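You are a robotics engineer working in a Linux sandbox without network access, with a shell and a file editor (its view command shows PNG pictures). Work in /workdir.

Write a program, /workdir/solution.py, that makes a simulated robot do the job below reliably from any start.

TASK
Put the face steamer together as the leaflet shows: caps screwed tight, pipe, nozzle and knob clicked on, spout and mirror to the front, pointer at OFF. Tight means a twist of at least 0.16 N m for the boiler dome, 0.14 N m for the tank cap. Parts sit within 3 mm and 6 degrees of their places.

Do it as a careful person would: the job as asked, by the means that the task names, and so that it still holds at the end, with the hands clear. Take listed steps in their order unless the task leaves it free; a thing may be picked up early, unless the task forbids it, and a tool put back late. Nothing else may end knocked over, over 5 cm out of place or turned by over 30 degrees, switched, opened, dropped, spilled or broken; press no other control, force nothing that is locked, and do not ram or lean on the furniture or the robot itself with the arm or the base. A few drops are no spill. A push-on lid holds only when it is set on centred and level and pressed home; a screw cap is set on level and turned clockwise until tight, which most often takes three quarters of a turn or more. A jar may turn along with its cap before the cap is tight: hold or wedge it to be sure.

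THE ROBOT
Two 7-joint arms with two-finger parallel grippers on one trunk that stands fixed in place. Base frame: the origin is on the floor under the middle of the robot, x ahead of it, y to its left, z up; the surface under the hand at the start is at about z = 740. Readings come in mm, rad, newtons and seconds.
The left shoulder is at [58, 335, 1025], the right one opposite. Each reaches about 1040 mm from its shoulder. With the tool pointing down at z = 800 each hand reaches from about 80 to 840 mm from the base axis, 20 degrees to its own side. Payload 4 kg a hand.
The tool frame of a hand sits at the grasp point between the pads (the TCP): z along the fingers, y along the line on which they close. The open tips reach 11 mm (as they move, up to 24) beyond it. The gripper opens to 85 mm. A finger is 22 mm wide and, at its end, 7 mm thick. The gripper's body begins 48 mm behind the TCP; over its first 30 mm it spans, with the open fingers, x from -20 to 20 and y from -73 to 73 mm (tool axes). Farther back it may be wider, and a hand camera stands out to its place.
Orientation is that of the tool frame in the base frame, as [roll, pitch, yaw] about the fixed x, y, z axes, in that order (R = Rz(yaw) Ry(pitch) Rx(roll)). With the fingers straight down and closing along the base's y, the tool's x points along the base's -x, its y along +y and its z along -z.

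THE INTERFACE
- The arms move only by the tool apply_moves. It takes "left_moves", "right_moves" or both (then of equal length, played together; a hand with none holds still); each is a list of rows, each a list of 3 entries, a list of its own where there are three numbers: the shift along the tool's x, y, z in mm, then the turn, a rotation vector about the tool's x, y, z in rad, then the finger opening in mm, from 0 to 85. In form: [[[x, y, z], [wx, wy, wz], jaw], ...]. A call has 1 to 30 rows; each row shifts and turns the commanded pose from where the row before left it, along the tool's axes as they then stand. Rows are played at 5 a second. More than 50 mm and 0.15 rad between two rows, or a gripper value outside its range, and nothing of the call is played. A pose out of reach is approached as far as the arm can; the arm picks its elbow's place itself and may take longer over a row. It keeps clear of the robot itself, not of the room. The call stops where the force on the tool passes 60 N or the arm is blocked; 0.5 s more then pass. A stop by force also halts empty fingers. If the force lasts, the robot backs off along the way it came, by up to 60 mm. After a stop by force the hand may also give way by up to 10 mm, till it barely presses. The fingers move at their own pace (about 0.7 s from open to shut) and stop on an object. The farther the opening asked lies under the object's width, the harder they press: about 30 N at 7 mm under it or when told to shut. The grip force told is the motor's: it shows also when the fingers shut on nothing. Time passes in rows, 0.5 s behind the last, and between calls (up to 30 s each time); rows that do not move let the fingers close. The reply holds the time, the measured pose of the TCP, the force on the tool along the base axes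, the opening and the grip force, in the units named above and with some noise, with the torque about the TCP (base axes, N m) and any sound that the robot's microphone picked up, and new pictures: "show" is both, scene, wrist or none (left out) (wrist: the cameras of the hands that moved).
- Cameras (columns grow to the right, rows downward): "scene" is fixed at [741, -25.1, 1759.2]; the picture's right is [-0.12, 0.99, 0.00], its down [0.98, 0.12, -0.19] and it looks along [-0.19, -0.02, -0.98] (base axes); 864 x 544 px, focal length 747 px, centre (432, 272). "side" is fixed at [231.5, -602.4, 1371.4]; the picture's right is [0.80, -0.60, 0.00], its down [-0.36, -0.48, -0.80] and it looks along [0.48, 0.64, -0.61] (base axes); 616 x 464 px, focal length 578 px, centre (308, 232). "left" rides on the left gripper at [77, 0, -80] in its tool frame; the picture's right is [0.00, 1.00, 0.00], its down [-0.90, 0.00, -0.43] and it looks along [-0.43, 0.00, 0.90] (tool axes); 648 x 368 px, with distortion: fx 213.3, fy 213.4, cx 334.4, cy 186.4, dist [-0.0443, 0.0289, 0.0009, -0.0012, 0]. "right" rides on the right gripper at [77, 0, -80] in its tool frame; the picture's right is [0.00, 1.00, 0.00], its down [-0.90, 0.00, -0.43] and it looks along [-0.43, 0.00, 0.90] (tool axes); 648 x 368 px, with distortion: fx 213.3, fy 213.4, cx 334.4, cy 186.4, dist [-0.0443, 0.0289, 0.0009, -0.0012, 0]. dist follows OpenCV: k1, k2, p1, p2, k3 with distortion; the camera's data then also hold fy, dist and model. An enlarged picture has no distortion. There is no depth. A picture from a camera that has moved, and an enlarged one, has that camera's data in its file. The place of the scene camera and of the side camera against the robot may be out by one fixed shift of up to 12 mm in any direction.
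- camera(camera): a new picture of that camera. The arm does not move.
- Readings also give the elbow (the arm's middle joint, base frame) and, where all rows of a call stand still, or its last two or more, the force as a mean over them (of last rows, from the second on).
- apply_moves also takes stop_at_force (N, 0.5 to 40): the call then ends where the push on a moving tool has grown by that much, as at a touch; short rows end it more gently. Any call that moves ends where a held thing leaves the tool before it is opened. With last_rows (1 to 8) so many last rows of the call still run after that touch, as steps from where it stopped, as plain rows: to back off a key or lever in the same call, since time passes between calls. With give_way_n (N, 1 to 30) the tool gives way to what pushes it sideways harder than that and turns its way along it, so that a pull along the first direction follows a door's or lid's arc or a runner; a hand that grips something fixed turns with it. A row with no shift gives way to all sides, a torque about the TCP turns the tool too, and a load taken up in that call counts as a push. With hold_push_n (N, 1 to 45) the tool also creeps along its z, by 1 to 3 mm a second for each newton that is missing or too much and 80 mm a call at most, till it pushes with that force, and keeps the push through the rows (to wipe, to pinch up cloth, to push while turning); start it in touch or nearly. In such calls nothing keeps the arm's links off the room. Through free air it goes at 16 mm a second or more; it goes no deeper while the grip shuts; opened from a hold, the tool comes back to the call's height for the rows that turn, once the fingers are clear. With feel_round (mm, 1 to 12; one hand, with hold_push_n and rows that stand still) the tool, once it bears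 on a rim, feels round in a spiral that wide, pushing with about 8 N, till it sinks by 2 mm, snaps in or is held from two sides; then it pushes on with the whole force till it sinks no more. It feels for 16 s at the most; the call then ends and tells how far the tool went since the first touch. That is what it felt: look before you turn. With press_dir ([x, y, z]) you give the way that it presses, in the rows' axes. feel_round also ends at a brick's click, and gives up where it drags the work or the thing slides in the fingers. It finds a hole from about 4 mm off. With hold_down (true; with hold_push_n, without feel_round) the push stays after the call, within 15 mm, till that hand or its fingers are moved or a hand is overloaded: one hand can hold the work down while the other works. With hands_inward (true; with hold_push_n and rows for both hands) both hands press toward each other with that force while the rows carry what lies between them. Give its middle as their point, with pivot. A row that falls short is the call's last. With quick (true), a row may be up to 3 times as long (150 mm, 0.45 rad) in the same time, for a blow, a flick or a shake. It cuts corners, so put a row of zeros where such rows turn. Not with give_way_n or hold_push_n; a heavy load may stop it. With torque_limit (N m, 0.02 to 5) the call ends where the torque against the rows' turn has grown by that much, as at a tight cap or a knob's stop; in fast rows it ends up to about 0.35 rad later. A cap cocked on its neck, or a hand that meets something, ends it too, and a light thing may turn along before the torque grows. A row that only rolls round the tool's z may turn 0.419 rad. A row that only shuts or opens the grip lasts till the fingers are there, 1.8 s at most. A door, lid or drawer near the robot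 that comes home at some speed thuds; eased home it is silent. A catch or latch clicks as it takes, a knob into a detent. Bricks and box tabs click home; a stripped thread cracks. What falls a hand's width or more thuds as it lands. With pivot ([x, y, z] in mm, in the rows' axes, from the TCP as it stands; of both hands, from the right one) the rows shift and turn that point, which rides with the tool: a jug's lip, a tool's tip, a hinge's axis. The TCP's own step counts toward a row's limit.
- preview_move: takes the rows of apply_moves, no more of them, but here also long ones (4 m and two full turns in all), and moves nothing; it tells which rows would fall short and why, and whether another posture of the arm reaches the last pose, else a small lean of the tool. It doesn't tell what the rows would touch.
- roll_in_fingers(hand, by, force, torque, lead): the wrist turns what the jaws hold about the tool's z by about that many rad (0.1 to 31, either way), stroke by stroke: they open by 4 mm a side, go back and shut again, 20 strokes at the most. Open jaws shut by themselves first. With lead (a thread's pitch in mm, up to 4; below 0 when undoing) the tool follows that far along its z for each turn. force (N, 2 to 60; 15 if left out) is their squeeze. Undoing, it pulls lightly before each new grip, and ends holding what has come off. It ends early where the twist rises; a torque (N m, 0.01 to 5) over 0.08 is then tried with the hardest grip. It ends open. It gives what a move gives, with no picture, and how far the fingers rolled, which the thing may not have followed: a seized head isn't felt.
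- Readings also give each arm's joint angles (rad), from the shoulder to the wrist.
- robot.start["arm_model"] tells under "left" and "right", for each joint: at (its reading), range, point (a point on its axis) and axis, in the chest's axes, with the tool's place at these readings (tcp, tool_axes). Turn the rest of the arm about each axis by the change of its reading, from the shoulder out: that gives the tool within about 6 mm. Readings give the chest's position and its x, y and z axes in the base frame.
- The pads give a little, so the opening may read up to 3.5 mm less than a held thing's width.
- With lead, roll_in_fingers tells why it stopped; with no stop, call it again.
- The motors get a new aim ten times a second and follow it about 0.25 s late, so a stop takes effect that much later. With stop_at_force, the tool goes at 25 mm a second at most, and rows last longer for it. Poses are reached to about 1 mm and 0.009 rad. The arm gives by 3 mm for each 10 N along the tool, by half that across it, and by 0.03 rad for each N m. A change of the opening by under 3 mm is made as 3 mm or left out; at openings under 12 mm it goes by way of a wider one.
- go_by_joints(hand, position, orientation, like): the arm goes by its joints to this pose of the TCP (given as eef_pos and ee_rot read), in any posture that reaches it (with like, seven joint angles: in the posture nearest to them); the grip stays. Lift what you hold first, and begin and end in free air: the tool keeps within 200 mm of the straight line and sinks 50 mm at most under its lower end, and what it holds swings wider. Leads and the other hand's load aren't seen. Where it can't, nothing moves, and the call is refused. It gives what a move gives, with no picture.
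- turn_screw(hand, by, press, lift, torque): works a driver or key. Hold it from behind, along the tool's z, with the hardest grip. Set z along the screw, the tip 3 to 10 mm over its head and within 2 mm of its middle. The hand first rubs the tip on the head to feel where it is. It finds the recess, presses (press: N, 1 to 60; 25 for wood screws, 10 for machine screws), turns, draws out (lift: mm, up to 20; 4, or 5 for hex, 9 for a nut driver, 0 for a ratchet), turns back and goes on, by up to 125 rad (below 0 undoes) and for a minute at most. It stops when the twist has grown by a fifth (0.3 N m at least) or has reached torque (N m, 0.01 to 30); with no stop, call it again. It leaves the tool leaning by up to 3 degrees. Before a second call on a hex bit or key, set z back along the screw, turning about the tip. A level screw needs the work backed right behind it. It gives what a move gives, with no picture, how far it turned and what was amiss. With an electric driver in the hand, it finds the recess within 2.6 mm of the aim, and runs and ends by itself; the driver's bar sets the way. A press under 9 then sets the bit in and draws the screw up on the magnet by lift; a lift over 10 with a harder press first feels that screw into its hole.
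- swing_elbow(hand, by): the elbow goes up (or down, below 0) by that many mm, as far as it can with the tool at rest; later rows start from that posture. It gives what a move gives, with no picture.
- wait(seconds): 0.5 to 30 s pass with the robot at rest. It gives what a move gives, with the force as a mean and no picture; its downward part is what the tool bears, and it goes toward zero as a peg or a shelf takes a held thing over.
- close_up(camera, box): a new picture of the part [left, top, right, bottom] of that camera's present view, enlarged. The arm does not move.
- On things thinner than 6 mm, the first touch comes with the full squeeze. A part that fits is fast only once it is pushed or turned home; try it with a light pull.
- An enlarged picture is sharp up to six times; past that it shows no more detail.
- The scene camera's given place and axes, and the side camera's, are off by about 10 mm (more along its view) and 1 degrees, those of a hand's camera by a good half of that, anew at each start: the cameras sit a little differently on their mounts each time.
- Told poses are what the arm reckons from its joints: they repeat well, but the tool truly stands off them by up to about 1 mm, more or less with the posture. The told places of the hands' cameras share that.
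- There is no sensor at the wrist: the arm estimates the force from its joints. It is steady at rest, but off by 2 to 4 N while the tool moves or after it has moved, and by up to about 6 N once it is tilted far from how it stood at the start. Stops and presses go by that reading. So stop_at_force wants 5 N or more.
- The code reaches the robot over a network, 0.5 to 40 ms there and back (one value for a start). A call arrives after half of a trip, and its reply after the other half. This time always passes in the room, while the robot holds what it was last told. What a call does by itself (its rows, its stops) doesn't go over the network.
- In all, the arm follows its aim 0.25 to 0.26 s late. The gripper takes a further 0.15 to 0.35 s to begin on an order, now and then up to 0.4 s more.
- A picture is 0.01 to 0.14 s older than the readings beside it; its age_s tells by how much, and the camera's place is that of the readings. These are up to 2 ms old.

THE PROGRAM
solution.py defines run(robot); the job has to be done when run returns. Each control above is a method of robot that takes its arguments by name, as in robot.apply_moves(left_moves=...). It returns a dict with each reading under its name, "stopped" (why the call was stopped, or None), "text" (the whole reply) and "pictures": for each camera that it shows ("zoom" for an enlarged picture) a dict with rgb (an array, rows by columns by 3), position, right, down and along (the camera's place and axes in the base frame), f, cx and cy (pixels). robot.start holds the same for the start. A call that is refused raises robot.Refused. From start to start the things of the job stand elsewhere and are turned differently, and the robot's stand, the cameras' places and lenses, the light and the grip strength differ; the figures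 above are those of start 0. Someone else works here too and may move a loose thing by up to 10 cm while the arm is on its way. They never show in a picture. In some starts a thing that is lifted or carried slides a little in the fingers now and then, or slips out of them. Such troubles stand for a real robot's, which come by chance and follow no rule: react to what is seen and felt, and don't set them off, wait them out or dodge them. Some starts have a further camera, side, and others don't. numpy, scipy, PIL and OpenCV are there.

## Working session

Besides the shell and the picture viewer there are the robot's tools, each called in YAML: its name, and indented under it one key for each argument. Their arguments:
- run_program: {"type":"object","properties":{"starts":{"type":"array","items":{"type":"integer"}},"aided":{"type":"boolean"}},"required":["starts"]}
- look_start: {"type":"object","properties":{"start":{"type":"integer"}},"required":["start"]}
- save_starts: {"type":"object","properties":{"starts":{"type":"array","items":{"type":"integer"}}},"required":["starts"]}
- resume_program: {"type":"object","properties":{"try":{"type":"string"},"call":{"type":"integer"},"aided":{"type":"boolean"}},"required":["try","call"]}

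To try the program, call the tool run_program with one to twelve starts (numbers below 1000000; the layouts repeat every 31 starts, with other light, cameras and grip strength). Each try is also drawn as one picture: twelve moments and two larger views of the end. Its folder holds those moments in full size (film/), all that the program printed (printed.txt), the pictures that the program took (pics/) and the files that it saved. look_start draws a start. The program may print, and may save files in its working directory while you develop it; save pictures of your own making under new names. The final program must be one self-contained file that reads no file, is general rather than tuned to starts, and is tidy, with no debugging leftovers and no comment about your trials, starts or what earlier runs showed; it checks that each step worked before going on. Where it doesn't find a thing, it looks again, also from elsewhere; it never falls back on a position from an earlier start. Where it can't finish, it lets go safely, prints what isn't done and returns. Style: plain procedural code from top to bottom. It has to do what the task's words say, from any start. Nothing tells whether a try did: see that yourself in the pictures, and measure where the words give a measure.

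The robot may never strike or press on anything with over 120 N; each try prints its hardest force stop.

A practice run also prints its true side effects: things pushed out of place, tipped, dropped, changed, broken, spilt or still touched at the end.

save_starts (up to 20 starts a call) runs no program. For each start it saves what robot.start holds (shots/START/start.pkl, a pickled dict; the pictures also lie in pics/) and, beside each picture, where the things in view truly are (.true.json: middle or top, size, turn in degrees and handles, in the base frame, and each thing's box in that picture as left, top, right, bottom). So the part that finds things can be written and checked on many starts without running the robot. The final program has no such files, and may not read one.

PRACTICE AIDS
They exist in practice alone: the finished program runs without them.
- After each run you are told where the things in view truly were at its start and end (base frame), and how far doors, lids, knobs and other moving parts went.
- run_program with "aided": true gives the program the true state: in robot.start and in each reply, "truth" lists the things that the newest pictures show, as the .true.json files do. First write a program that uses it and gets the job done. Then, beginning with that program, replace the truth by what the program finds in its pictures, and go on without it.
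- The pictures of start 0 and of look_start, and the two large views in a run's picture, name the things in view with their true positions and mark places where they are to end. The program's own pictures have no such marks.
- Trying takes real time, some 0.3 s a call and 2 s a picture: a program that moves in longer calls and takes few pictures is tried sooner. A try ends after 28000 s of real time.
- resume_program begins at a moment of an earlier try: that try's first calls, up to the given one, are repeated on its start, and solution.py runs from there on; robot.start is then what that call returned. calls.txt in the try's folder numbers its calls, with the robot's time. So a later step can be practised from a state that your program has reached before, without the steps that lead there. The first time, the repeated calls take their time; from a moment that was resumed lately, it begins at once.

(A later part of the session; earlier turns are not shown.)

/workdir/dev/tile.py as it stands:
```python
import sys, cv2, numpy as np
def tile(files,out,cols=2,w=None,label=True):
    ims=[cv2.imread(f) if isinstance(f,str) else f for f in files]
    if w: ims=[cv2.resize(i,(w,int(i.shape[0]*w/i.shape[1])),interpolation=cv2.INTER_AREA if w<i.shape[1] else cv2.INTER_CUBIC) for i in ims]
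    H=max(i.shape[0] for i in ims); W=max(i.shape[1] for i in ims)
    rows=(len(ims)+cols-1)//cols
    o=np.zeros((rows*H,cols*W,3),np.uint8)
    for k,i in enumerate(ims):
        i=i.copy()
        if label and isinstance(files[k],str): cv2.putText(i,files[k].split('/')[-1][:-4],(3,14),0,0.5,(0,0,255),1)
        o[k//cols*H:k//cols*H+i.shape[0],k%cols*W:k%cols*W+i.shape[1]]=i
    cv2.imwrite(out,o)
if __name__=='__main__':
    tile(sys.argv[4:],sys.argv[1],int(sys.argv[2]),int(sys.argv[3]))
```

run_program:
  starts: [124,125,127,128,132,135,138,139,140,141,142,143]

```text
start 124: the program ran to its end; ended at 1106 s after 619 calls; force stops 0; side effects: none; picture: runs/020_start124/film.png
truly, at the start (base frame, mm): steamer housing middle [642.0, 15.0, 772.0], turned -91.0 degrees; boiler cup middle [521.0, 212.0, 772.0], turned -88.0 degrees; sealing ring middle [711.0, 345.0, 755.0], turned -88.0 degrees; herb basket middle [716.0, 220.0, 759.0], turned -88.0 degrees; cucumber chunk middle [668.0, 278.0, 764.0], turned -88.0 degrees; water tank middle [520.0, -301.0, 790.0], turned -91.0 degrees; filter cartridge middle [622.0, -183.0, 779.0], turned -91.0 degrees; battery pack middle [620.0, -303.0, 772.0], turned -91.0 degrees; scent vial middle [571.0, -242.0, 768.0], turned -91.0 degrees; stem mirror middle [716.0, -309.0, 821.0], turned -91.0 degrees; boiler dome middle [521.0, 337.0, 783.0], turned -88.0 degrees; steam pipe middle [616.0, 211.0, 771.0], turned -88.0 degrees; nozzle head middle [618.0, 347.0, 769.0], turned -123.0 degrees; tank cap middle [522.0, -181.0, 758.0], turned -91.0 degrees; timer knob middle [717.0, -179.0, 753.0], turned -41.0 degrees; blue boiler tray middle [619.0, 276.0, 746.0], turned -88.0 degrees
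truly, at the end (base frame, mm): steamer housing middle [641.0, 17.0, 772.0], turned -94.0 degrees; boiler cup middle [659.0, 68.0, 794.0], turned -102.0 degrees; sealing ring middle [660.0, 67.0, 808.0], turned -111.0 degrees; herb basket middle [660.0, 68.0, 817.0], turned -101.0 degrees; cucumber chunk middle [660.0, 68.0, 826.0], turned -111.0 degrees; water tank middle [658.0, -39.0, 818.0], turned -95.0 degrees; filter cartridge middle [657.0, -39.0, 839.0], turned -86.0 degrees; battery pack middle [591.0, -39.0, 794.0], turned -94.0 degrees; scent vial middle [595.0, 20.0, 796.0], turned -66.0 degrees; stem mirror middle [702.0, 10.0, 849.0], turned -94.0 degrees; boiler dome middle [660.0, 68.0, 832.0], turned 88.0 degrees; steam pipe middle [660.0, 68.0, 882.0], turned -101.0 degrees; nozzle head middle [650.0, 68.0, 920.0], turned -94.0 degrees; tank cap middle [658.0, -39.0, 866.0], turned 104.0 degrees; timer knob middle [595.0, 79.0, 801.0], turned -94.0 degrees; blue boiler tray middle [619.0, 276.0, 746.0], turned -88.0 degrees

start 125: the program ran to its end; ended at 693 s after 392 calls; force stops 0; side effects: none; picture: runs/020_start125/film.png
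truly, at the start (base frame, mm): steamer housing middle [644.0, 99.0, 772.0], turned -103.0 degrees; boiler cup middle [524.0, 302.0, 772.0], turned -92.0 degrees; sealing ring middle [722.0, 422.0, 755.0], turned -92.0 degrees; herb basket middle [719.0, 297.0, 759.0], turned -92.0 degrees; cucumber chunk middle [676.0, 358.0, 764.0], turned -92.0 degrees; water tank middle [519.0, -233.0, 790.0], turned -91.0 degrees; filter cartridge middle [621.0, -115.0, 779.0], turned -91.0 degrees; battery pack middle [619.0, -235.0, 772.0], turned -91.0 degrees; scent vial middle [570.0, -174.0, 768.0], turned -91.0 degrees; stem mirror middle [716.0, -241.0, 821.0], turned -91.0 degrees; boiler dome middle [532.0, 427.0, 783.0], turned -92.0 degrees; steam pipe middle [619.0, 295.0, 771.0], turned -92.0 degrees; nozzle head middle [629.0, 430.0, 769.0], turned -127.0 degrees; tank cap middle [521.0, -113.0, 758.0], turned -91.0 degrees; timer knob middle [716.0, -111.0, 753.0], turned -41.0 degrees; blue tank tray middle [615.0, -175.0, 752.0], turned -91.0 degrees
truly, at the end (base frame, mm): steamer housing middle [642.0, 99.0, 772.0], turned -105.0 degrees; boiler cup middle [670.0, 145.0, 794.0], turned -106.0 degrees; sealing ring middle [670.0, 146.0, 808.0], turned -132.0 degrees; herb basket middle [670.0, 146.0, 817.0], turned -107.0 degrees; cucumber chunk middle [670.0, 146.0, 826.0], turned -102.0 degrees; water tank middle [649.0, 40.0, 818.0], turned -16.0 degrees; filter cartridge middle [650.0, 40.0, 839.0], turned -87.0 degrees; battery pack middle [582.0, 53.0, 794.0], turned -105.0 degrees; scent vial middle [598.0, 111.0, 796.0], turned -66.0 degrees; stem mirror middle [702.0, 81.0, 849.0], turned -105.0 degrees; boiler dome middle [670.0, 146.0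, 832.0], turned 83.0 degrees; steam pipe middle [670.0, 146.0, 882.0], turned -107.0 degrees; nozzle head middle [661.0, 148.0, 921.0], turned -106.0 degrees; tank cap middle [649.0, 40.0, 866.0], turned 123.0 degrees; timer knob middle [609.0, 168.0, 801.0], turned -104.0 degrees; towel middle [622.0, -488.0, 761.0], its own corners [[533.0, -456.0, 743.0], [656.0, -531.0, 743.0], [767.0, -508.0, 743.0], [540.0, -420.0, 743.0]], 26% lying open

start 127: the program ran to its end; ended at 739 s after 457 calls; force stops 0; side effects: none; picture: runs/020_start127/film.png
truly, at the start (base frame, mm): steamer housing middle [680.0, 0.0, 772.0], turned -76.0 degrees; boiler cup middle [562.0, 215.0, 772.0], turned -89.0 degrees; sealing ring middle [754.0, 345.0, 755.0], turned -89.0 degrees; herb basket middle [757.0, 220.0, 759.0], turned -89.0 degrees; cucumber chunk middle [710.0, 279.0, 764.0], turned -89.0 degrees; water tank middle [555.0, -328.0, 790.0], turned -97.0 degrees; filter cartridge middle [670.0, -222.0, 779.0], turned -97.0 degrees; battery pack middle [655.0, -341.0, 772.0], turned -97.0 degrees; scent vial middle [613.0, -275.0, 768.0], turned -97.0 degrees; stem mirror middle [750.0, -358.0, 821.0], turned -97.0 degrees; boiler dome middle [564.0, 340.0, 783.0], turned -89.0 degrees; steam pipe middle [657.0, 213.0, 771.0], turned -89.0 degrees; nozzle head middle [661.0, 348.0, 769.0], turned -124.0 degrees; tank cap middle [571.0, -209.0, 758.0], turned -97.0 degrees; timer knob middle [765.0, -229.0, 753.0], turned -47.0 degrees; blue boiler tray middle [661.0, 278.0, 746.0], turned -89.0 degrees
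truly, at the end (base frame, mm): steamer housing middle [680.0, 1.0, 772.0], turned -79.0 degrees; boiler cup middle [684.0, 55.0, 794.0], turned -106.0 degrees; sealing ring middle [684.0, 55.0, 808.0], turned -129.0 degrees; herb basket middle [684.0, 55.0, 817.0], turned -96.0 degrees; cucumber chunk middle [683.0, 55.0, 826.0], turned -107.0 degrees; water tank middle [712.0, -48.0, 818.0], turned 11.0 degrees; filter cartridge middle [712.0, -49.0, 839.0], turned -86.0 degrees; battery pack middle [646.0, -66.0, 794.0], turned -79.0 degrees; scent vial middle [635.0, -8.0, 796.0], turned -46.0 degrees; stem mirror middle [741.0, 12.0, 849.0], turned -79.0 degrees; boiler dome middle [684.0, 55.0, 832.0], turned 83.0 degrees; steam pipe middle [684.0, 55.0, 882.0], turned -97.0 degrees; nozzle head middle [675.0, 53.0, 921.0], turned -79.0 degrees; tank cap middle [712.0, -48.0, 866.0], turned 113.0 degrees; timer knob middle [619.0, 49.0, 801.0], turned -79.0 degrees; blue tank tray middle [657.0, -282.0, 752.0], turned -98.0 degrees

start 128: the program ran to its end; ended at 749 s after 413 calls; force stops 0; side effects: none; picture: runs/020_start128/film.png
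truly, at the start (base frame, mm): steamer housing middle [645.0, -48.0, 772.0], turned -81.0 degrees; boiler cup middle [568.0, 150.0, 772.0], turned -91.0 degrees; sealing ring middle [765.0, 272.0, 755.0], turned -91.0 degrees; herb basket middle [763.0, 147.0, 759.0], turned -91.0 degrees; cucumber chunk middle [719.0, 208.0, 764.0], turned -91.0 degrees; water tank middle [568.0, -387.0, 790.0], turned -92.0 degrees; filter cartridge middle [672.0, -270.0, 779.0], turned -92.0 degrees; battery pack middle [668.0, -389.0, 772.0], turned -92.0 degrees; scent vial middle [620.0, -328.0, 768.0], turned -92.0 degrees; stem mirror middle [765.0, -397.0, 821.0], turned -92.0 degrees; boiler dome middle [575.0, 275.0, 783.0], turned -91.0 degrees; steam pipe middle [663.0, 144.0, 771.0], turned -91.0 degrees; nozzle head middle [672.0, 279.0, 769.0], turned -126.0 degrees; tank cap middle [572.0, -267.0, 758.0], turned -92.0 degrees; timer knob middle [767.0, -267.0, 753.0], turned -42.0 degrees
truly, at the end (base frame, mm): steamer housing middle [642.0, -48.0, 772.0], turned -85.0 degrees; boiler cup middle [653.0, 4.0, 794.0], turned -106.0 degrees; sealing ring middle [653.0, 5.0, 808.0], turned -128.0 degrees; herb basket middle [652.0, 5.0, 817.0], turned -106.0 degrees; cucumber chunk middle [653.0, 5.0, 826.0], turned -117.0 degrees; water tank middle [669.0, -101.0, 818.0], turned -86.0 degrees; filter cartridge middle [668.0, -101.0, 839.0], turned -87.0 degrees; battery pack middle [601.0, -111.0, 794.0], turned -85.0 degrees; scent vial middle [596.0, -52.0, 796.0], turned -47.0 degrees; stem mirror middle [705.0, -45.0, 849.0], turned -85.0 degrees; boiler dome middle [653.0, 5.0, 832.0], turned 74.0 degrees; steam pipe middle [653.0, 5.0, 882.0], turned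 -105.0 degrees; nozzle head middle [643.0, 4.0, 921.0], turned -86.0 degrees; tank cap middle [669.0, -101.0, 866.0], turned 72.0 degrees; timer knob middle [587.0, 5.0, 801.0], turned -84.0 degrees; blue tank tray middle [665.0, -331.0, 752.0], turned -92.0 degrees

start 132: the program ran to its end; ended at 752 s after 455 calls; force stops 0; side effects: none; picture: runs/020_start132/film.png
truly, at the start (base frame, mm): steamer housing middle [673.0, 55.0, 772.0], turned -95.0 degrees; boiler cup middle [576.0, 255.0, 772.0], turned -92.0 degrees; sealing ring middle [775.0, 374.0, 755.0], turned -92.0 degrees; herb basket middle [771.0, 249.0, 759.0], turned -92.0 degrees; cucumber chunk middle [728.0, 310.0, 764.0], turned -92.0 degrees; water tank middle [579.0, -296.0, 790.0], turned -83.0 degrees; filter cartridge middle [664.0, -165.0, 779.0], turned -83.0 degrees; battery pack middle [678.0, -284.0, 772.0], turned -83.0 degrees; scent vial middle [621.0, -230.0, 768.0], turned -83.0 degrees; stem mirror middle [775.0, -277.0, 821.0], turned -83.0 degrees; boiler dome middle [585.0, 380.0, 783.0], turned -92.0 degrees; steam pipe middle [671.0, 247.0, 771.0], turned -92.0 degrees; nozzle head middle [682.0, 382.0, 769.0], turned -127.0 degrees; tank cap middle [565.0, -176.0, 758.0], turned -83.0 degrees; timer knob middle [758.0, -149.0, 753.0], turned -33.0 degrees; blue tank tray middle [666.0, -225.0, 752.0], turned -83.0 degrees
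truly, at the end (base frame, mm): steamer housing middle [672.0, 55.0, 772.0], turned -96.0 degrees; boiler cup middle [693.0, 105.0, 794.0], turned -98.0 degrees; sealing ring middle [692.0, 105.0, 808.0], turned -125.0 degrees; herb basket middle [693.0, 104.0, 817.0], turned -108.0 degrees; cucumber chunk middle [692.0, 105.0, 826.0], turned -108.0 degrees; water tank middle [688.0, -2.0, 818.0], turned -7.0 degrees; filter cartridge middle [688.0, -1.0, 839.0], turned -82.0 degrees; battery pack middle [620.0, 0.0, 794.0], turned -96.0 degrees; scent vial middle [627.0, 60.0, 796.0], turned -60.0 degrees; stem mirror middle [729.0, 47.0, 849.0], turned -96.0 degrees; boiler dome middle [693.0, 105.0, 832.0], turned 82.0 degrees; steam pipe middle [693.0, 105.0, 882.0], turned -98.0 degrees; nozzle head middle [683.0, 106.0, 921.0], turned -96.0 degrees; tank cap middle [688.0, -2.0, 866.0], turned 109.0 degrees; timer knob middle [629.0, 118.0, 801.0], turned -95.0 degrees; blue boiler tray middle [678.0, 312.0, 746.0], turned -92.0 degrees

start 135: the program ran to its end; ended at 743 s after 429 calls; force stops 0; side effects: none; picture: runs/020_start135/film.png
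truly, at the start (base frame, mm): steamer housing middle [693.0, 13.0, 772.0], turned -90.0 degrees; boiler cup middle [564.0, 208.0, 772.0], turned -93.0 degrees; sealing ring middle [765.0, 322.0, 755.0], turned -93.0 degrees; herb basket middle [759.0, 198.0, 759.0], turned -93.0 degrees; cucumber chunk middle [717.0, 260.0, 764.0], turned -93.0 degrees; water tank middle [562.0, -311.0, 790.0], turned -98.0 degrees; filter cartridge middle [678.0, -206.0, 779.0], turned -98.0 degrees; battery pack middle [661.0, -325.0, 772.0], turned -98.0 degrees; scent vial middle [620.0, -258.0, 768.0], turned -98.0 degrees; stem mirror middle [757.0, -343.0, 821.0], turned -98.0 degrees; boiler dome middle [575.0, 332.0, 783.0], turned -93.0 degrees; steam pipe middle [659.0, 198.0, 771.0], turned -93.0 degrees; nozzle head middle [672.0, 333.0, 769.0], turned -128.0 degrees; tank cap middle [579.0, -192.0, 758.0], turned -98.0 degrees; timer knob middle [772.0, -214.0, 753.0], turned -48.0 degrees; blue boiler tray middle [667.0, 262.0, 746.0], turned -93.0 degrees
truly, at the end (base frame, mm): steamer housing middle [693.0, 14.0, 772.0], turned -91.0 degrees; boiler cup middle [708.0, 66.0, 794.0], turned -104.0 degrees; sealing ring middle [709.0, 66.0, 808.0], turned -110.0 degrees; herb basket middle [708.0, 65.0, 817.0], turned -104.0 degrees; cucumber chunk middle [709.0, 65.0, 826.0], turned -114.0 degrees; water tank middle [714.0, -42.0, 818.0], turned -2.0 degrees; filter cartridge middle [713.0, -42.0, 839.0], turned -80.0 degrees; battery pack middle [646.0, -45.0, 794.0], turned -91.0 degrees; scent vial middle [647.0, 15.0, 796.0], turned -69.0 degrees; stem mirror middle [756.0, 11.0, 849.0], turned -91.0 degrees; boiler dome middle [709.0, 66.0, 832.0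], turned 56.0 degrees; steam pipe middle [709.0, 66.0, 882.0], turned -103.0 degrees; nozzle head middle [700.0, 66.0, 922.0], turned -91.0 degrees; tank cap middle [714.0, -42.0, 866.0], turned 101.0 degrees; timer knob middle [644.0, 73.0, 801.0], turned -92.0 degrees; blue tank tray middle [664.0, -267.0, 752.0], turned -98.0 degrees

start 138: the program ran to its end; ended at 963 s after 518 calls; force stops 0; side effects: none; picture: runs/020_start138/film.png
truly, at the start (base frame, mm): steamer housing middle [658.0, 17.0, 772.0], turned -89.0 degrees; boiler cup middle [567.0, 200.0, 772.0], turned -90.0 degrees; sealing ring middle [762.0, 325.0, 755.0], turned -90.0 degrees; herb basket middle [762.0, 200.0, 759.0], turned -90.0 degrees; cucumber chunk middle [717.0, 260.0, 764.0], turned -90.0 degrees; water tank middle [536.0, -316.0, 790.0], turned -101.0 degrees; filter cartridge middle [657.0, -218.0, 779.0], turned -101.0 degrees; battery pack middle [634.0, -335.0, 772.0], turned -101.0 degrees; scent vial middle [596.0, -267.0, 768.0], turned -101.0 degrees; stem mirror middle [728.0, -359.0, 821.0], turned -101.0 degrees; boiler dome middle [572.0, 325.0, 783.0], turned -90.0 degrees; steam pipe middle [662.0, 195.0, 771.0], turned -90.0 degrees; nozzle head middle [669.0, 331.0, 769.0], turned -125.0 degrees; tank cap middle [559.0, -198.0, 758.0], turned -101.0 degrees; timer knob middle [751.0, -231.0, 753.0], turned -51.0 degrees; blue tank tray middle [640.0, -276.0, 752.0], turned -101.0 degrees
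truly, at the end (base frame, mm): steamer housing middle [657.0, 17.0, 772.0], turned -89.0 degrees; boiler cup middle [671.0, 70.0, 794.0], turned -95.0 degrees; sealing ring middle [671.0, 70.0, 808.0], turned -129.0 degrees; herb basket middle [671.0, 69.0, 817.0], turned -98.0 degrees; cucumber chunk middle [671.0, 69.0, 826.0], turned -103.0 degrees; water tank middle [680.0, -38.0, 818.0], turned -90.0 degrees; filter cartridge middle [681.0, -38.0, 839.0], turned -82.0 degrees; battery pack middle [613.0, -43.0, 794.0], turned -89.0 degrees; scent vial middle [612.0, 17.0, 796.0], turned -60.0 degrees; stem mirror middle [720.0, 16.0, 849.0], turned -89.0 degrees; boiler dome middle [671.0, 69.0, 832.0], turned 86.0 degrees; steam pipe middle [671.0, 69.0, 882.0], turned -99.0 degrees; nozzle head middle [662.0, 69.0, 921.0], turned -89.0 degrees; tank cap middle [680.0, -38.0, 866.0], turned 127.0 degrees; timer knob middle [606.0, 74.0, 801.0], turned -90.0 degrees; blue tank tray middle [640.0, -278.0, 752.0], turned -102.0 degrees

start 139: the program ran to its end; ended at 730 s after 417 calls; force stops 0; side effects: none; picture: runs/020_start139/film.png
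truly, at the start (base frame, mm): steamer housing middle [690.0, -52.0, 772.0], turned -92.0 degrees; boiler cup middle [567.0, 150.0, 772.0], turned -90.0 degrees; sealing ring middle [762.0, 275.0, 755.0], turned -90.0 degrees; herb basket middle [762.0, 150.0, 759.0], turned -90.0 degrees; cucumber chunk middle [717.0, 210.0, 764.0], turned -90.0 degrees; water tank middle [576.0, -377.0, 790.0], turned -87.0 degrees; filter cartridge middle [669.0, -252.0, 779.0], turned -87.0 degrees; battery pack middle [676.0, -372.0, 772.0], turned -87.0 degrees; scent vial middle [622.0, -315.0, 768.0], turned -87.0 degrees; stem mirror middle [773.0, -372.0, 821.0], turned -87.0 degrees; boiler dome middle [572.0, 275.0, 783.0], turned -90.0 degrees; steam pipe middle [662.0, 145.0, 771.0], turned -90.0 degrees; nozzle head middle [669.0, 281.0, 769.0], turned -125.0 degrees; tank cap middle [569.0, -258.0, 758.0], turned -87.0 degrees; timer knob middle [764.0, -242.0, 753.0], turned -37.0 degrees; blue boiler tray middle [667.0, 210.0, 746.0], turned -90.0 degrees
truly, at the end (base frame, mm): steamer housing middle [685.0, -50.0, 772.0], turned -100.0 degrees; boiler cup middle [707.0, -1.0, 794.0], turned -110.0 degrees; sealing ring middle [707.0, -1.0, 808.0], turned -102.0 degrees; herb basket middle [708.0, -2.0, 817.0], turned -109.0 degrees; cucumber chunk middle [708.0, -1.0, 826.0], turned -110.0 degrees; water tank middle [697.0, -108.0, 818.0], turned -11.0 degrees; filter cartridge middle [696.0, -108.0, 839.0], turned -76.0 degrees; battery pack middle [629.0, -102.0, 794.0], turned 80.0 degrees; scent vial middle [639.0, -43.0, 796.0], turned -57.0 degrees; stem mirror middle [743.0, -63.0, 849.0], turned -100.0 degrees; boiler dome middle [708.0, -2.0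, 832.0], turned 31.0 degrees; steam pipe middle [708.0, -2.0, 882.0], turned -101.0 degrees; nozzle head middle [699.0, 0.0, 922.0], turned -100.0 degrees; tank cap middle [697.0, -108.0, 866.0], turned 112.0 degrees; timer knob middle [645.0, 15.0, 801.0], turned -99.0 degrees; blue tank tray middle [668.0, -315.0, 752.0], turned -88.0 degrees

start 140: the program ran to its end; ended at 816 s after 507 calls; force stops 0; side effects: none; picture: runs/020_start140/film.png
truly, at the start (base frame, mm): steamer housing middle [647.0, -60.0, 772.0], turned -88.0 degrees; boiler cup middle [567.0, 150.0, 772.0], turned -90.0 degrees; sealing ring middle [762.0, 275.0, 755.0], turned -90.0 degrees; herb basket middle [762.0, 150.0, 759.0], turned -90.0 degrees; cucumber chunk middle [717.0, 210.0, 764.0], turned -90.0 degrees; water tank middle [551.0, -384.0, 790.0], turned -93.0 degrees; filter cartridge middle [658.0, -271.0, 779.0], turned -93.0 degrees; battery pack middle [651.0, -390.0, 772.0], turned -93.0 degrees; scent vial middle [604.0, -328.0, 768.0], turned -93.0 degrees; stem mirror middle [747.0, -401.0, 821.0], turned -93.0 degrees; boiler dome middle [572.0, 275.0, 783.0], turned -90.0 degrees; steam pipe middle [662.0, 145.0, 771.0], turned -90.0 degrees; nozzle head middle [669.0, 281.0, 769.0], turned -125.0 degrees; tank cap middle [558.0, -265.0, 758.0], turned -93.0 degrees; timer knob middle [753.0, -271.0, 753.0], turned -43.0 degrees; blue tank tray middle [649.0, -330.0, 752.0], turned -93.0 degrees
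truly, at the end (base frame, mm): steamer housing middle [652.0, -57.0, 772.0], turned -95.0 degrees; boiler cup middle [671.0, -7.0, 794.0], turned -96.0 degrees; sealing ring middle [670.0, -7.0, 808.0], turned -113.0 degrees; herb basket middle [670.0, -7.0, 817.0], turned -104.0 degrees; cucumber chunk middle [671.0, -7.0, 826.0], turned -114.0 degrees; water tank middle [669.0, -114.0, 818.0], turned -95.0 degrees; filter cartridge middle [670.0, -113.0, 839.0], turned -89.0 degrees; battery pack middle [601.0, -113.0, 794.0], turned -95.0 degrees; scent vial middle [606.0, -53.0, 796.0], turned -59.0 degrees; stem mirror middle [712.0, -64.0, 849.0], turned -95.0 degrees; boiler dome middle [671.0, -7.0, 832.0], turned 55.0 degrees; steam pipe middle [671.0, -7.0, 882.0], turned -105.0 degrees; nozzle head middle [661.0, -6.0, 920.0], turned -95.0 degrees; tank cap middle [669.0, -114.0, 866.0], turned 51.0 degrees; timer knob middle [607.0, 5.0, 801.0], turned -95.0 degrees; blue tank tray middle [649.0, -332.0, 752.0], turned -94.0 degrees

start 141: the program ran to its end; ended at 728 s after 433 calls; force stops 0; side effects: none; picture: runs/020_start141/film.png
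truly, at the start (base frame, mm): steamer housing middle [663.0, 4.0, 772.0], turned -95.0 degrees; boiler cup middle [577.0, 197.0, 772.0], turned -91.0 degrees; sealing ring middle [774.0, 318.0, 755.0], turned -91.0 degrees; herb basket middle [772.0, 193.0, 759.0], turned -91.0 degrees; cucumber chunk middle [728.0, 254.0, 764.0], turned -91.0 degrees; water tank middle [569.0, -340.0, 790.0], turned -88.0 degrees; filter cartridge middle [666.0, -217.0, 779.0], turned -88.0 degrees; battery pack middle [669.0, -337.0, 772.0], turned -88.0 degrees; scent vial middle [617.0, -278.0, 768.0], turned -88.0 degrees; stem mirror middle [766.0, -339.0, 821.0], turned -88.0 degrees; boiler dome middle [584.0, 322.0, 783.0], turned -91.0 degrees; steam pipe middle [672.0, 190.0, 771.0], turned -91.0 degrees; nozzle head middle [681.0, 326.0, 769.0], turned -126.0 degrees; tank cap middle [566.0, -220.0, 758.0], turned -88.0 degrees; timer knob middle [760.0, -209.0, 753.0], turned -38.0 degrees; blue tank tray middle [662.0, -277.0, 752.0], turned -88.0 degrees
truly, at the end (base frame, mm): steamer housing middle [663.0, 4.0, 772.0], turned -95.0 degrees; boiler cup middle [682.0, 55.0, 794.0], turned -106.0 degrees; sealing ring middle [682.0, 55.0, 808.0], turned -126.0 degrees; herb basket middle [682.0, 54.0, 817.0], turned -106.0 degrees; cucumber chunk middle [683.0, 54.0, 826.0], turned -106.0 degrees; water tank middle [680.0, -53.0, 818.0], turned -6.0 degrees; filter cartridge middle [680.0, -53.0, 839.0], turned -63.0 degrees; battery pack middle [612.0, -52.0, 794.0], turned -95.0 degrees; scent vial middle [617.0, 8.0, 796.0], turned -53.0 degrees; stem mirror middle [723.0, -3.0, 849.0], turned -95.0 degrees; boiler dome middle [682.0, 55.0, 832.0], turned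 84.0 degrees; steam pipe middle [682.0, 55.0, 882.0], turned -96.0 degrees; nozzle head middle [672.0, 55.0, 921.0], turned -95.0 degrees; tank cap middle [680.0, -53.0, 866.0], turned 106.0 degrees; timer knob middle [618.0, 66.0, 801.0], turned -94.0 degrees; blue tank tray middle [662.0, -277.0, 752.0], turned -88.0 degrees

start 142: the program ran to its end; ended at 709 s after 415 calls; force stops 0; side effects: none; picture: runs/020_start142/film.png
truly, at the start (base frame, mm): steamer housing middle [603.0, -50.0, 772.0], turned -99.0 degrees; boiler cup middle [517.0, 150.0, 772.0], turned -90.0 degrees; sealing ring middle [712.0, 275.0, 755.0], turned -90.0 degrees; herb basket middle [712.0, 150.0, 759.0], turned -90.0 degrees; cucumber chunk middle [667.0, 210.0, 764.0], turned -90.0 degrees; water tank middle [513.0, -400.0, 790.0], turned -88.0 degrees; filter cartridge middle [608.0, -276.0, 779.0], turned -88.0 degrees; battery pack middle [613.0, -396.0, 772.0], turned -88.0 degrees; scent vial middle [561.0, -338.0, 768.0], turned -88.0 degrees; stem mirror middle [710.0, -397.0, 821.0], turned -88.0 degrees; boiler dome middle [522.0, 275.0, 783.0], turned -90.0 degrees; steam pipe middle [612.0, 145.0, 771.0], turned -90.0 degrees; nozzle head middle [619.0, 281.0, 769.0], turned -125.0 degrees; tank cap middle [508.0, -280.0, 758.0], turned -88.0 degrees; timer knob middle [703.0, -267.0, 753.0], turned -38.0 degrees; blue boiler tray middle [617.0, 210.0, 746.0], turned -90.0 degrees
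truly, at the end (base frame, mm): steamer housing middle [603.0, -49.0, 772.0], turned -100.0 degrees; boiler cup middle [627.0, -1.0, 794.0], turned -100.0 degrees; sealing ring middle [627.0, -1.0, 808.0], turned -118.0 degrees; herb basket middle [627.0, -2.0, 817.0], turned -109.0 degrees; cucumber chunk middle [627.0, -1.0, 826.0], turned -110.0 degrees; water tank middle [615.0, -107.0, 818.0], turned -11.0 degrees; filter cartridge middle [616.0, -107.0, 839.0], turned -70.0 degrees; battery pack middle [548.0, -100.0, 794.0], turned 80.0 degrees; scent vial middle [558.0, -41.0, 796.0], turned -58.0 degrees; stem mirror middle [665.0, -62.0, 849.0], turned -100.0 degrees; boiler dome middle [627.0, -1.0, 832.0], turned 80.0 degrees; steam pipe middle [627.0, -1.0, 882.0], turned -99.0 degrees; nozzle head middle [617.0, 1.0, 920.0], turned -101.0 degrees; tank cap middle [615.0, -107.0, 866.0], turned 81.0 degrees; timer knob middle [564.0, 16.0, 801.0], turned -100.0 degrees; blue tank tray middle [606.0, -336.0, 752.0], turned -88.0 degrees

start 143: the program ran to its end; ended at 679 s after 395 calls; force stops 0; side effects: none; picture: runs/020_start143/film.png
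truly, at the start (base frame, mm): steamer housing middle [613.0, -54.0, 772.0], turned -78.0 degrees; boiler cup middle [494.0, 165.0, 772.0], turned -96.0 degrees; sealing ring middle [701.0, 269.0, 755.0], turned -96.0 degrees; herb basket middle [688.0, 145.0, 759.0], turned -96.0 degrees; cucumber chunk middle [650.0, 209.0, 764.0], turned -96.0 degrees; water tank middle [507.0, -369.0, 790.0], turned -91.0 degrees; filter cartridge middle [609.0, -251.0, 779.0], turned -91.0 degrees; battery pack middle [607.0, -371.0, 772.0], turned -91.0 degrees; scent vial middle [558.0, -310.0, 768.0], turned -91.0 degrees; stem mirror middle [703.0, -378.0, 821.0], turned -91.0 degrees; boiler dome middle [512.0, 289.0, 783.0], turned -96.0 degrees; steam pipe middle [588.0, 150.0, 771.0], turned -96.0 degrees; nozzle head middle [609.0, 284.0, 769.0], turned -131.0 degrees; tank cap middle [509.0, -249.0, 758.0], turned -91.0 degrees; timer knob middle [704.0, -248.0, 753.0], turned -41.0 degrees; blue boiler tray middle [600.0, 214.0, 746.0], turned -96.0 degrees
truly, at the end (base frame, mm): steamer housing middle [613.0, -54.0, 772.0], turned -80.0 degrees; boiler cup middle [618.0, 0.0, 794.0], turned -106.0 degrees; sealing ring middle [619.0, 0.0, 808.0], turned -125.0 degrees; herb basket middle [618.0, 0.0, 817.0], turned -116.0 degrees; cucumber chunk middle [618.0, 0.0, 826.0], turned -115.0 degrees; water tank middle [645.0, -104.0, 818.0], turned -81.0 degrees; filter cartridge middle [645.0, -104.0, 839.0], turned -82.0 degrees; battery pack middle [579.0, -121.0, 794.0], turned -80.0 degrees; scent vial middle [568.0, -62.0, 796.0], turned -41.0 degrees; stem mirror middle [674.0, -45.0, 849.0], turned -80.0 degrees; boiler dome middle [618.0, 0.0, 832.0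], turned 74.0 degrees; steam pipe middle [618.0, 0.0, 882.0], turned -106.0 degrees; nozzle head middle [609.0, -2.0, 920.0], turned -80.0 degrees; tank cap middle [645.0, -104.0, 866.0], turned 78.0 degrees; timer knob middle [553.0, -6.0, 801.0], turned -63.0 degrees; blue tank tray middle [603.0, -311.0, 752.0], turned -91.0 degrees
```

```bash
cd /workdir && cat runs/020_start143/printed.txt; sed -n '/===== knob/,/===== vial/p' runs/020_start143/dbg.txt | cut -c1-220; cat dev/part.sh; for d in runs/020_*; do echo $d $(grep -c 'left the tool\|thud' $d/dbg.txt) $(grep -c missing $d/dbg.txt) $(grep -c '^\[.*\] plan' $d/dbg.txt) $(tail -1 $d/dbg.txt); done
```

```text
[254 460] ===== knob real 959 cpu 31
[254 460] plan knob right cost 1.4 w 28.0 lean 8 tilt 0->0 tool -8/-0->-8/0 wind 21->72 bend 48->53  
[258 468]   hover 0.50 [ 0.08 -0.03  0.13 -0.   -0.    2.3 ] 
[261 474]   grip 27.90 34.00 [ 0.08 -0.15 -0.38  0.1  -0.02  0.08]
[264 479]   held 0.57 [ 0.44 -0.33  0.05 -0.05  0.22 -0.03]
[264 479]   held 0.63 [ 0.9  -0.33 -0.39 -0.06  0.04 -0.26]
[264 479]        chose 0.63 w 27.90 
[264 479]   housing 0.61 [ 0.67  0.04 -0.05  0.   -0.   -0.06]
[266 480]   held 0.55 [-0.27  0.14 -0.06 -0.05 -0.02  0.02]
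[266 480]   held 0.57 [-0.39  0.13  0.02 -0.06  0.07  0.32]
[266 480]        chose 0.57 w 27.90 
[266 480]   housing 0.65 [-0.12 -0.24  0.01 -0.    0.   -0.07]
[267 482]   aim [-0.28 -0.14 18.89  0.27  0.22 -0.02]
[270 485]   down [-0.21  0.62  0.8   0.35  0.14 -0.02] [-1.6, -0.7, 3.8]
[274 492]    ! heard: snap | stopped in row 12 (right hand): the force on the tool changed by as much as was asked
[274 492]   press [ 0.01  0.08  1.19 -0.13 -0.14  0.1 ] [-2.1, 0.0, 2.2]
[279 496]   housing 0.60 [-0.22  0.3   0.15 -0.    0.    0.02]
[279 496]   check 0.46/0.46 [ 0.01  0.15 -0.18 -0.18  0.2   0.11] [-0.06  0.2  -0.31 -0.47  0.86  0.17] 
[279 496] The knob is in place.
[279 496] ===== vial real 1023 cpu 33
#!/bin/bash
# part.sh run part [maxlines] [pattern to drop]
awk -v p="===== $2 " 'index($0,p){f=1;print;next} /=====/{f=0} f' runs/$1/dbg.txt | grep -v "${4:-spot \|miss \|  held \|  housing \|pin down\|  aim \|force on the tool}" | cut -c1-165 | head -${3:-30}
runs/020_start124 1 0 19 [619 1106] end real 2411 cpu 111
runs/020_start125 2 0 15 [392 693] end real 1501 cpu 49
runs/020_start127 0 0 14 [457 739] end real 1664 cpu 43
runs/020_start128 0 0 15 [413 749] end real 1643 cpu 50
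runs/020_start132 0 0 15 [455 752] end real 1701 cpu 41
runs/020_start135 0 0 15 [429 743] end real 1666 cpu 39
runs/020_start138 0 3 17 [518 964] end real 2057 cpu 89
runs/020_start139 1 0 14 [417 730] end real 1617 cpu 40
runs/020_start140 1 0 16 [507 816] end real 1851 cpu 53
runs/020_start141 1 0 14 [433 728] end real 1621 cpu 41
runs/020_start142 0 0 14 [415 708] end real 1569 cpu 42
runs/020_start143 0 0 14 [395 679] end real 1452 cpu 40
```

```bash
cd /workdir && sed -n '/===== vial/,$p' runs/020_start143/dbg.txt | grep -v "  held \|force on the tool" | cut -c1-200 | head -70; cat dev/view.py; grep -h "check" runs/020_start14[0-3]/dbg.txt | head -0; for d in runs/020_*; do sed -n '/===== knob/,/===== vial/p' $d/dbg.txt | grep "check\|hover"| tr '\n' ' ' | cut -c1-220; echo; done
```

```text
[279 496] ===== vial real 1023 cpu 33
[279 496] plan vial right cost 0.5 w 19.6 lean 0 tilt 0->0 tool 0/0->0/0 wind 43->18 bend 43->57  
[283 503]   hover 0.30 [-0.36  0.1   0.65  0.02  0.01  0.  ] 
[286 509]   grip 19.90 34.70 [ 0.51 -0.79 -0.02 -0.03 -0.15 -0.37]
[289 514]        chose 0.54 w 19.90 
[289 514]   housing 0.70 [ 0.1   0.14  0.02 -0.01  0.   -0.06]
[291 516]        chose 0.62 w 19.90 
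[291 516]   housing 0.68 [ 0.01 -0.24  0.21 -0.01  0.    0.01]
[292 517]   aim [-0.5  -0.41 29.49  0.   -0.27  0.02]
[295 521]   down [-0.01 -0.39  0.39 -0.06  0.01 -0.16] [-1.2, 0.1, 1.9]
[296 521]        chose 0.63 w 19.90 
[299 523]   housing 0.66 [ 0.31  0.07 -0.2  -0.01 -0.   -0.01]
[299 523]   check 0.45/0.46 [ 0.02  0.05  0.48 -0.12  0.31  0.  ] [-0.05  0.11  2.83 -1.23 -1.08  0.  ] 
[299 523] The vial is in place.
[299 523] ===== battery real 1081 cpu 34
[299 523] plan battery right cost 6.8 w 45.6 lean 0 tilt 0->0 tool 0/0->0/0 wind -3->12 bend 50->55  
[303 531]   hover 0.36 [-0.1  -0.16  0.28 -0.03 -0.03  0.06] 
[306 537]   grip 46.00 34.10 [ 0.64  0.01  0.09 -0.17 -0.38  0.08]
[309 542]        chose 0.79 w 46.00 
[309 542]   housing 0.49 [-0.25  0.52 -0.13  0.   -0.    0.07]
[311 544]        chose 0.82 w 46.00 
[311 544]   housing pushed? 0.36 0.44 [-0.63 -0.08 -0.03 -0.   -0.    0.74]
[311 544]   housing 0.36 [-0.09  0.3  -0.35  0.01 -0.    0.01]
[312 545]   aim [-0.66 -0.63 35.56 -0.33  0.06  0.09]
[315 549]   down [ 0.37  0.58  0.64  0.36 -0.16  0.04] [-5.4, 1.1, 4.0]
[318 552]   housing pushed? 0.35 0.43 [ 0.58  0.34 -0.07  0.01 -0.   -0.8 ]
[318 552]   housing 0.43 [ 0.58  0.34 -0.07  0.01 -0.   -0.8 ]
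[318 552]   check 0.58/0.59 [0.11 0.02 0.76 0.22 0.07 0.74] [ 0.16  0.46  1.02  0.53 -0.    0.79] 
[318 552] The battery is in place.
[318 552] ===== pipe real 1140 cpu 36
[318 552] plan pipe left cost 0.1 w 39.8 lean 0 tilt 0->0 tool -0/-0->0/0 wind 39->41 bend 49->78  
[323 565]   hover 0.32 [ 0.41 -0.06 -0.11 -0.02  0.    0.  ] 
[326 571]   grip 40.10 34.30 [-0.24 -0.13 -0.31 -0.11 -0.29  0.03]
[329 576]        chose 0.59 w 40.10 
[329 576]   housing 0.55 [-0.98 -0.15  0.03 -0.   -0.01  0.24]
[331 577]        chose 0.59 w 40.10 
[331 577]   housing 0.62 [-0.29 -0.02  0.28  0.   -0.    0.14]
[332 578]   aim [ 0.28 -0.18 24.62  0.07 -0.08  0.16]
[335 582]   down [ 0.26 -0.29  1.02 -0.12  0.1  -0.24] [-0.6, 2.1, 4.9]
[339 591]    ! heard: snap
[339 591]   press [ 0.49 -0.34  1.17  0.09 -0.57 -0.17] [-3.0, 3.1, 20.5]
[344 595]   housing 0.57 [ 0.12 -0.28 -0.16 -0.01 -0.01  0.11]
[344 595]   check 0.48/0.48 [-0.27  0.02 -0.2  -0.01  0.05  0.  ] [-0.32 -0.   -0.11 -0.01  0.06 -0.  ] 
[344 595] The pipe is in place.
[344 595] ===== nozzle real 1235 cpu 37
[344 595] plan nozzle left cost 5.4 w 42.0 lean 0 tilt 0->0 tool -0/0->0/0 wind 121->197 bend 49->84  
[345 600]    miss [ 0.11 -1.35 -1.15 -0.09 -0.11  0.33] [0.042, 0.728, -0.082, 1.454, 0.066, 0.965, 0.995]
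[348 603]   hover 0.74 [ 0.11 -0.28  0.07 -0.    0.    0.09] 
[351 609]   grip 41.60 34.60 [ 0.09 -0.41 -0.68 -0.02  0.01 -0.09]
[353 614]    miss [-1.51 -0.51 -0.11  0.05 -0.12  0.42] [0.569, 0.915, 0.126, 0.67, -0.099, 1.562, -0.243]
[354 614]        chose 0.71 w 41.60 
[354 614]   housing 0.56 [ 0.33  0.04 -0.07  0.01  0.    0.07]
[356 616]        chose 0.72 w 41.60 
[356 616]   housing 0.55 [ 0.01  0.21 -0.03  0.01  0.    0.02]
[357 617]   aim [-0.21  0.31 22.8   0.01 -0.12  0.25]
[360 620]   down [-0.12 -0.3   5.3   0.08  0.04 -0.26] [0.6, 1.7, 0.9]
[361 620]        chose 0.74 w 41.60 
[365 629]    ! heard: snap
[365 629]   press [-0.74  0.17  0.42 -0.03  0.63 -0.09] [-4.1, 4.9, 23.1]
[370 633]   housing 0.61 [-0.16  0.1  -0.29  0.01 -0.    0.05]
[370 633]   check 0.66/0.67 [-0.05 -0.41 -0.04  0.32  0.15 -0.34] [-0.08 -0.45 -0.09  0.35  0.18 -0.34] 
[370 633] The nozzle is in place.
[370 633] ===== mirror real 1352 cpu 38
[370 633] plan mirror right cost 8.3 w 58.0 lean 0 tilt 0->0 tool -0/-10->-0/-10 wind 176->189 bend 75->81  
[375 648]   hover 0.49 [-0.36 -0.45 -0.24  0.05  0.08  0.1 ] 
[378 654]   grip 56.80 27.30 [ 0.33  0.27 -0.89  0.16 -0.   -0.39]
[380 660]    miss [ 1.02  0.34  1.23 -0.44 -0.17  0.09] [0.321, 0.998, -0.126, 0.578, -0.061, 1.536, -0.202]
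[381 660]        chose 0.69 w 56.80 
[381 660]   housing 0.51 [ 0.26 -1.2   0.21  0.    0.    0.02]
[383 662]        chose 0.69 w 56.80 
# view.py run_dir out cols width call... : pictures of a run with the fitted outlines
import sys,pickle,cv2,numpy as np
sys.path.insert(0,'/workdir/dev')
from tile import tile
L=pickle.load(open(sys.argv[1]+'/log.pkl','rb'))
plain='-p' in sys.argv
calls=[int(a) for a in sys.argv[5:] if a!='-p']; ims=[]
for v in L['views']:
    if v['call'] not in calls: continue
    im=cv2.cvtColor(cv2.imdecode(v['png'],1),cv2.COLOR_RGB2BGR); k=2
    im=cv2.resize(im,None,fx=k,fy=k,interpolation=cv2.INTER_CUBIC)
    if not plain:
        for name,pose,q,px,good in v['fits']:
            for p,g in zip(px,good): cv2.circle(im,(int((p[0]+.5)*k),int((p[1]+.5)*k)),1,(0,255,0) if g else (0,0,255),-1)
    cv2.putText(im,'%d %s'%(v['call'],' '.join('%s %.2f'%(f[0],f[2]) for f in v['fits'])),(5,30),0,1,(255,0,255),2)
    ims.append(im)
tile(ims,sys.argv[2],int(sys.argv[3]),int(sys.argv[4]))
[367 615]   hover 0.52 [ 0.69  0.57 -0.53 -0.    0.01 -0.93]  [384 636]   check 0.51/0.54 [-0.43 -0.59 -1.51  0.55 -0.13 -0.41] [-0.54 -0.6  -1.57  0.7   0.22  0.29]  

[249 477]   hover 0.64 [ 0.63 -0.12 -0.34 -0.01  0.01  7.22]  [271 504]   check 0.51/0.51 [-0.3   0.11 -0.33  0.22 -0.25  0.13] [-0.32  0.22 -0.23  0.58 -0.28  0.42]  

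[292 504]   hover 0.59 [-0.   -0.04  0.15  0.02 -0.    0.58]  [342 554]   check 0.54/0.55 [ 0.33 -0.63 -0.17  0.45  0.44 -0.18] [ 0.07 -1.04  0.46  0.29  0.74 -0.15]  

[255 479]   hover 0.00 [-0.44 -0.56 -0.    0.    0.    0.05]  [267 514]   hover 0.66 [ 0.03  0.26  0.75 -0.01 -0.01  0.63]  [288 543]   check 0.54/0.52 [ 0.    0.   -0.13  0.16 -0.04  0.42] [ 0.03  0.22  0.13  0.67 -0.37

[290 510]   hover 0.70 [ 0.1  -0.01 -0.13 -0.01  0.01  4.11]  [336 559]   check 0.42/0.43 [-0.02  0.02 -0.2   0.25 -0.06  0.2 ] [-0.02  0.2  -0.06  0.78 -0.2   0.59]  

[286 516]   hover 0.53 [ 0.2   0.08  0.04 -0.   -0.01  0.84]  [308 543]   check 0.52/0.53 [-0.07 -0.71 -0.63  0.5   0.1  -1.01] [-0.37 -1.14 -0.12  0.31  0.29 -1.1 ]  

[372 735]   hover 0.60 [ 0.31  0.42 -0.51  0.01 -0.   -1.34]  [393 762]   check 0.56/0.56 [-0.11  0.14 -0.05 -0.05  0.11 -0.8 ] [-0.21  0.1   0.08 -0.    0.38 -0.89]  

[281 509]   hover 0.69 [ 0.23 -0.07  0.2  -0.01  0.01  2.51]  [302 536]   check 0.35/0.35 [ 0.12 -0.09 -0.04  0.15  0.01 -0.1 ] [ 0.13 -0.02  0.09  0.26 -0.08 -0.08]  

[339 574]   hover 0.52 [ 0.03 -0.2   0.3   0.01 -0.01  2.49]  [360 601]   check 0.54/0.58 [-0.05 -0.39 -0.07  0.44  0.19 -0.65] [-0.46 -0.83  0.56  0.38  0.51 -0.69]  

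[293 517]   hover 0.55 [ 0.15  0.06  0.03  0.    0.   -0.22]  [317 544]   check 0.55/0.56 [-0.16 -0.75 -1.05  0.42 -0.07  0.07] [-0.27 -0.97 -0.88  0.18 -0.1   0.2 ]  

[260 468]   hover 0.52 [ 0.2   0.    0.19 -0.   -0.   10.19]  [282 495]   check 0.54/0.59 [-0.14 -0.41 -0.09  0.43  0.07 -0.19] [-0.62 -0.83  0.58  0.38  0.42 -0.05]  

[258 468]   hover 0.50 [ 0.08 -0.03  0.13 -0.   -0.    2.3 ]  [279 496]   check 0.46/0.46 [ 0.01  0.15 -0.18 -0.18  0.2   0.11] [-0.06  0.2  -0.31 -0.47  0.86  0.17]  
```

```bash
cd /workdir && export OMP_NUM_THREADS=1 && python3 dev/view.py runs/020_start143 /tmp/k.png 3 560 258 264 266 279 289 299 309 318 344 370 381 383 -p
```

```text
(no output)
```

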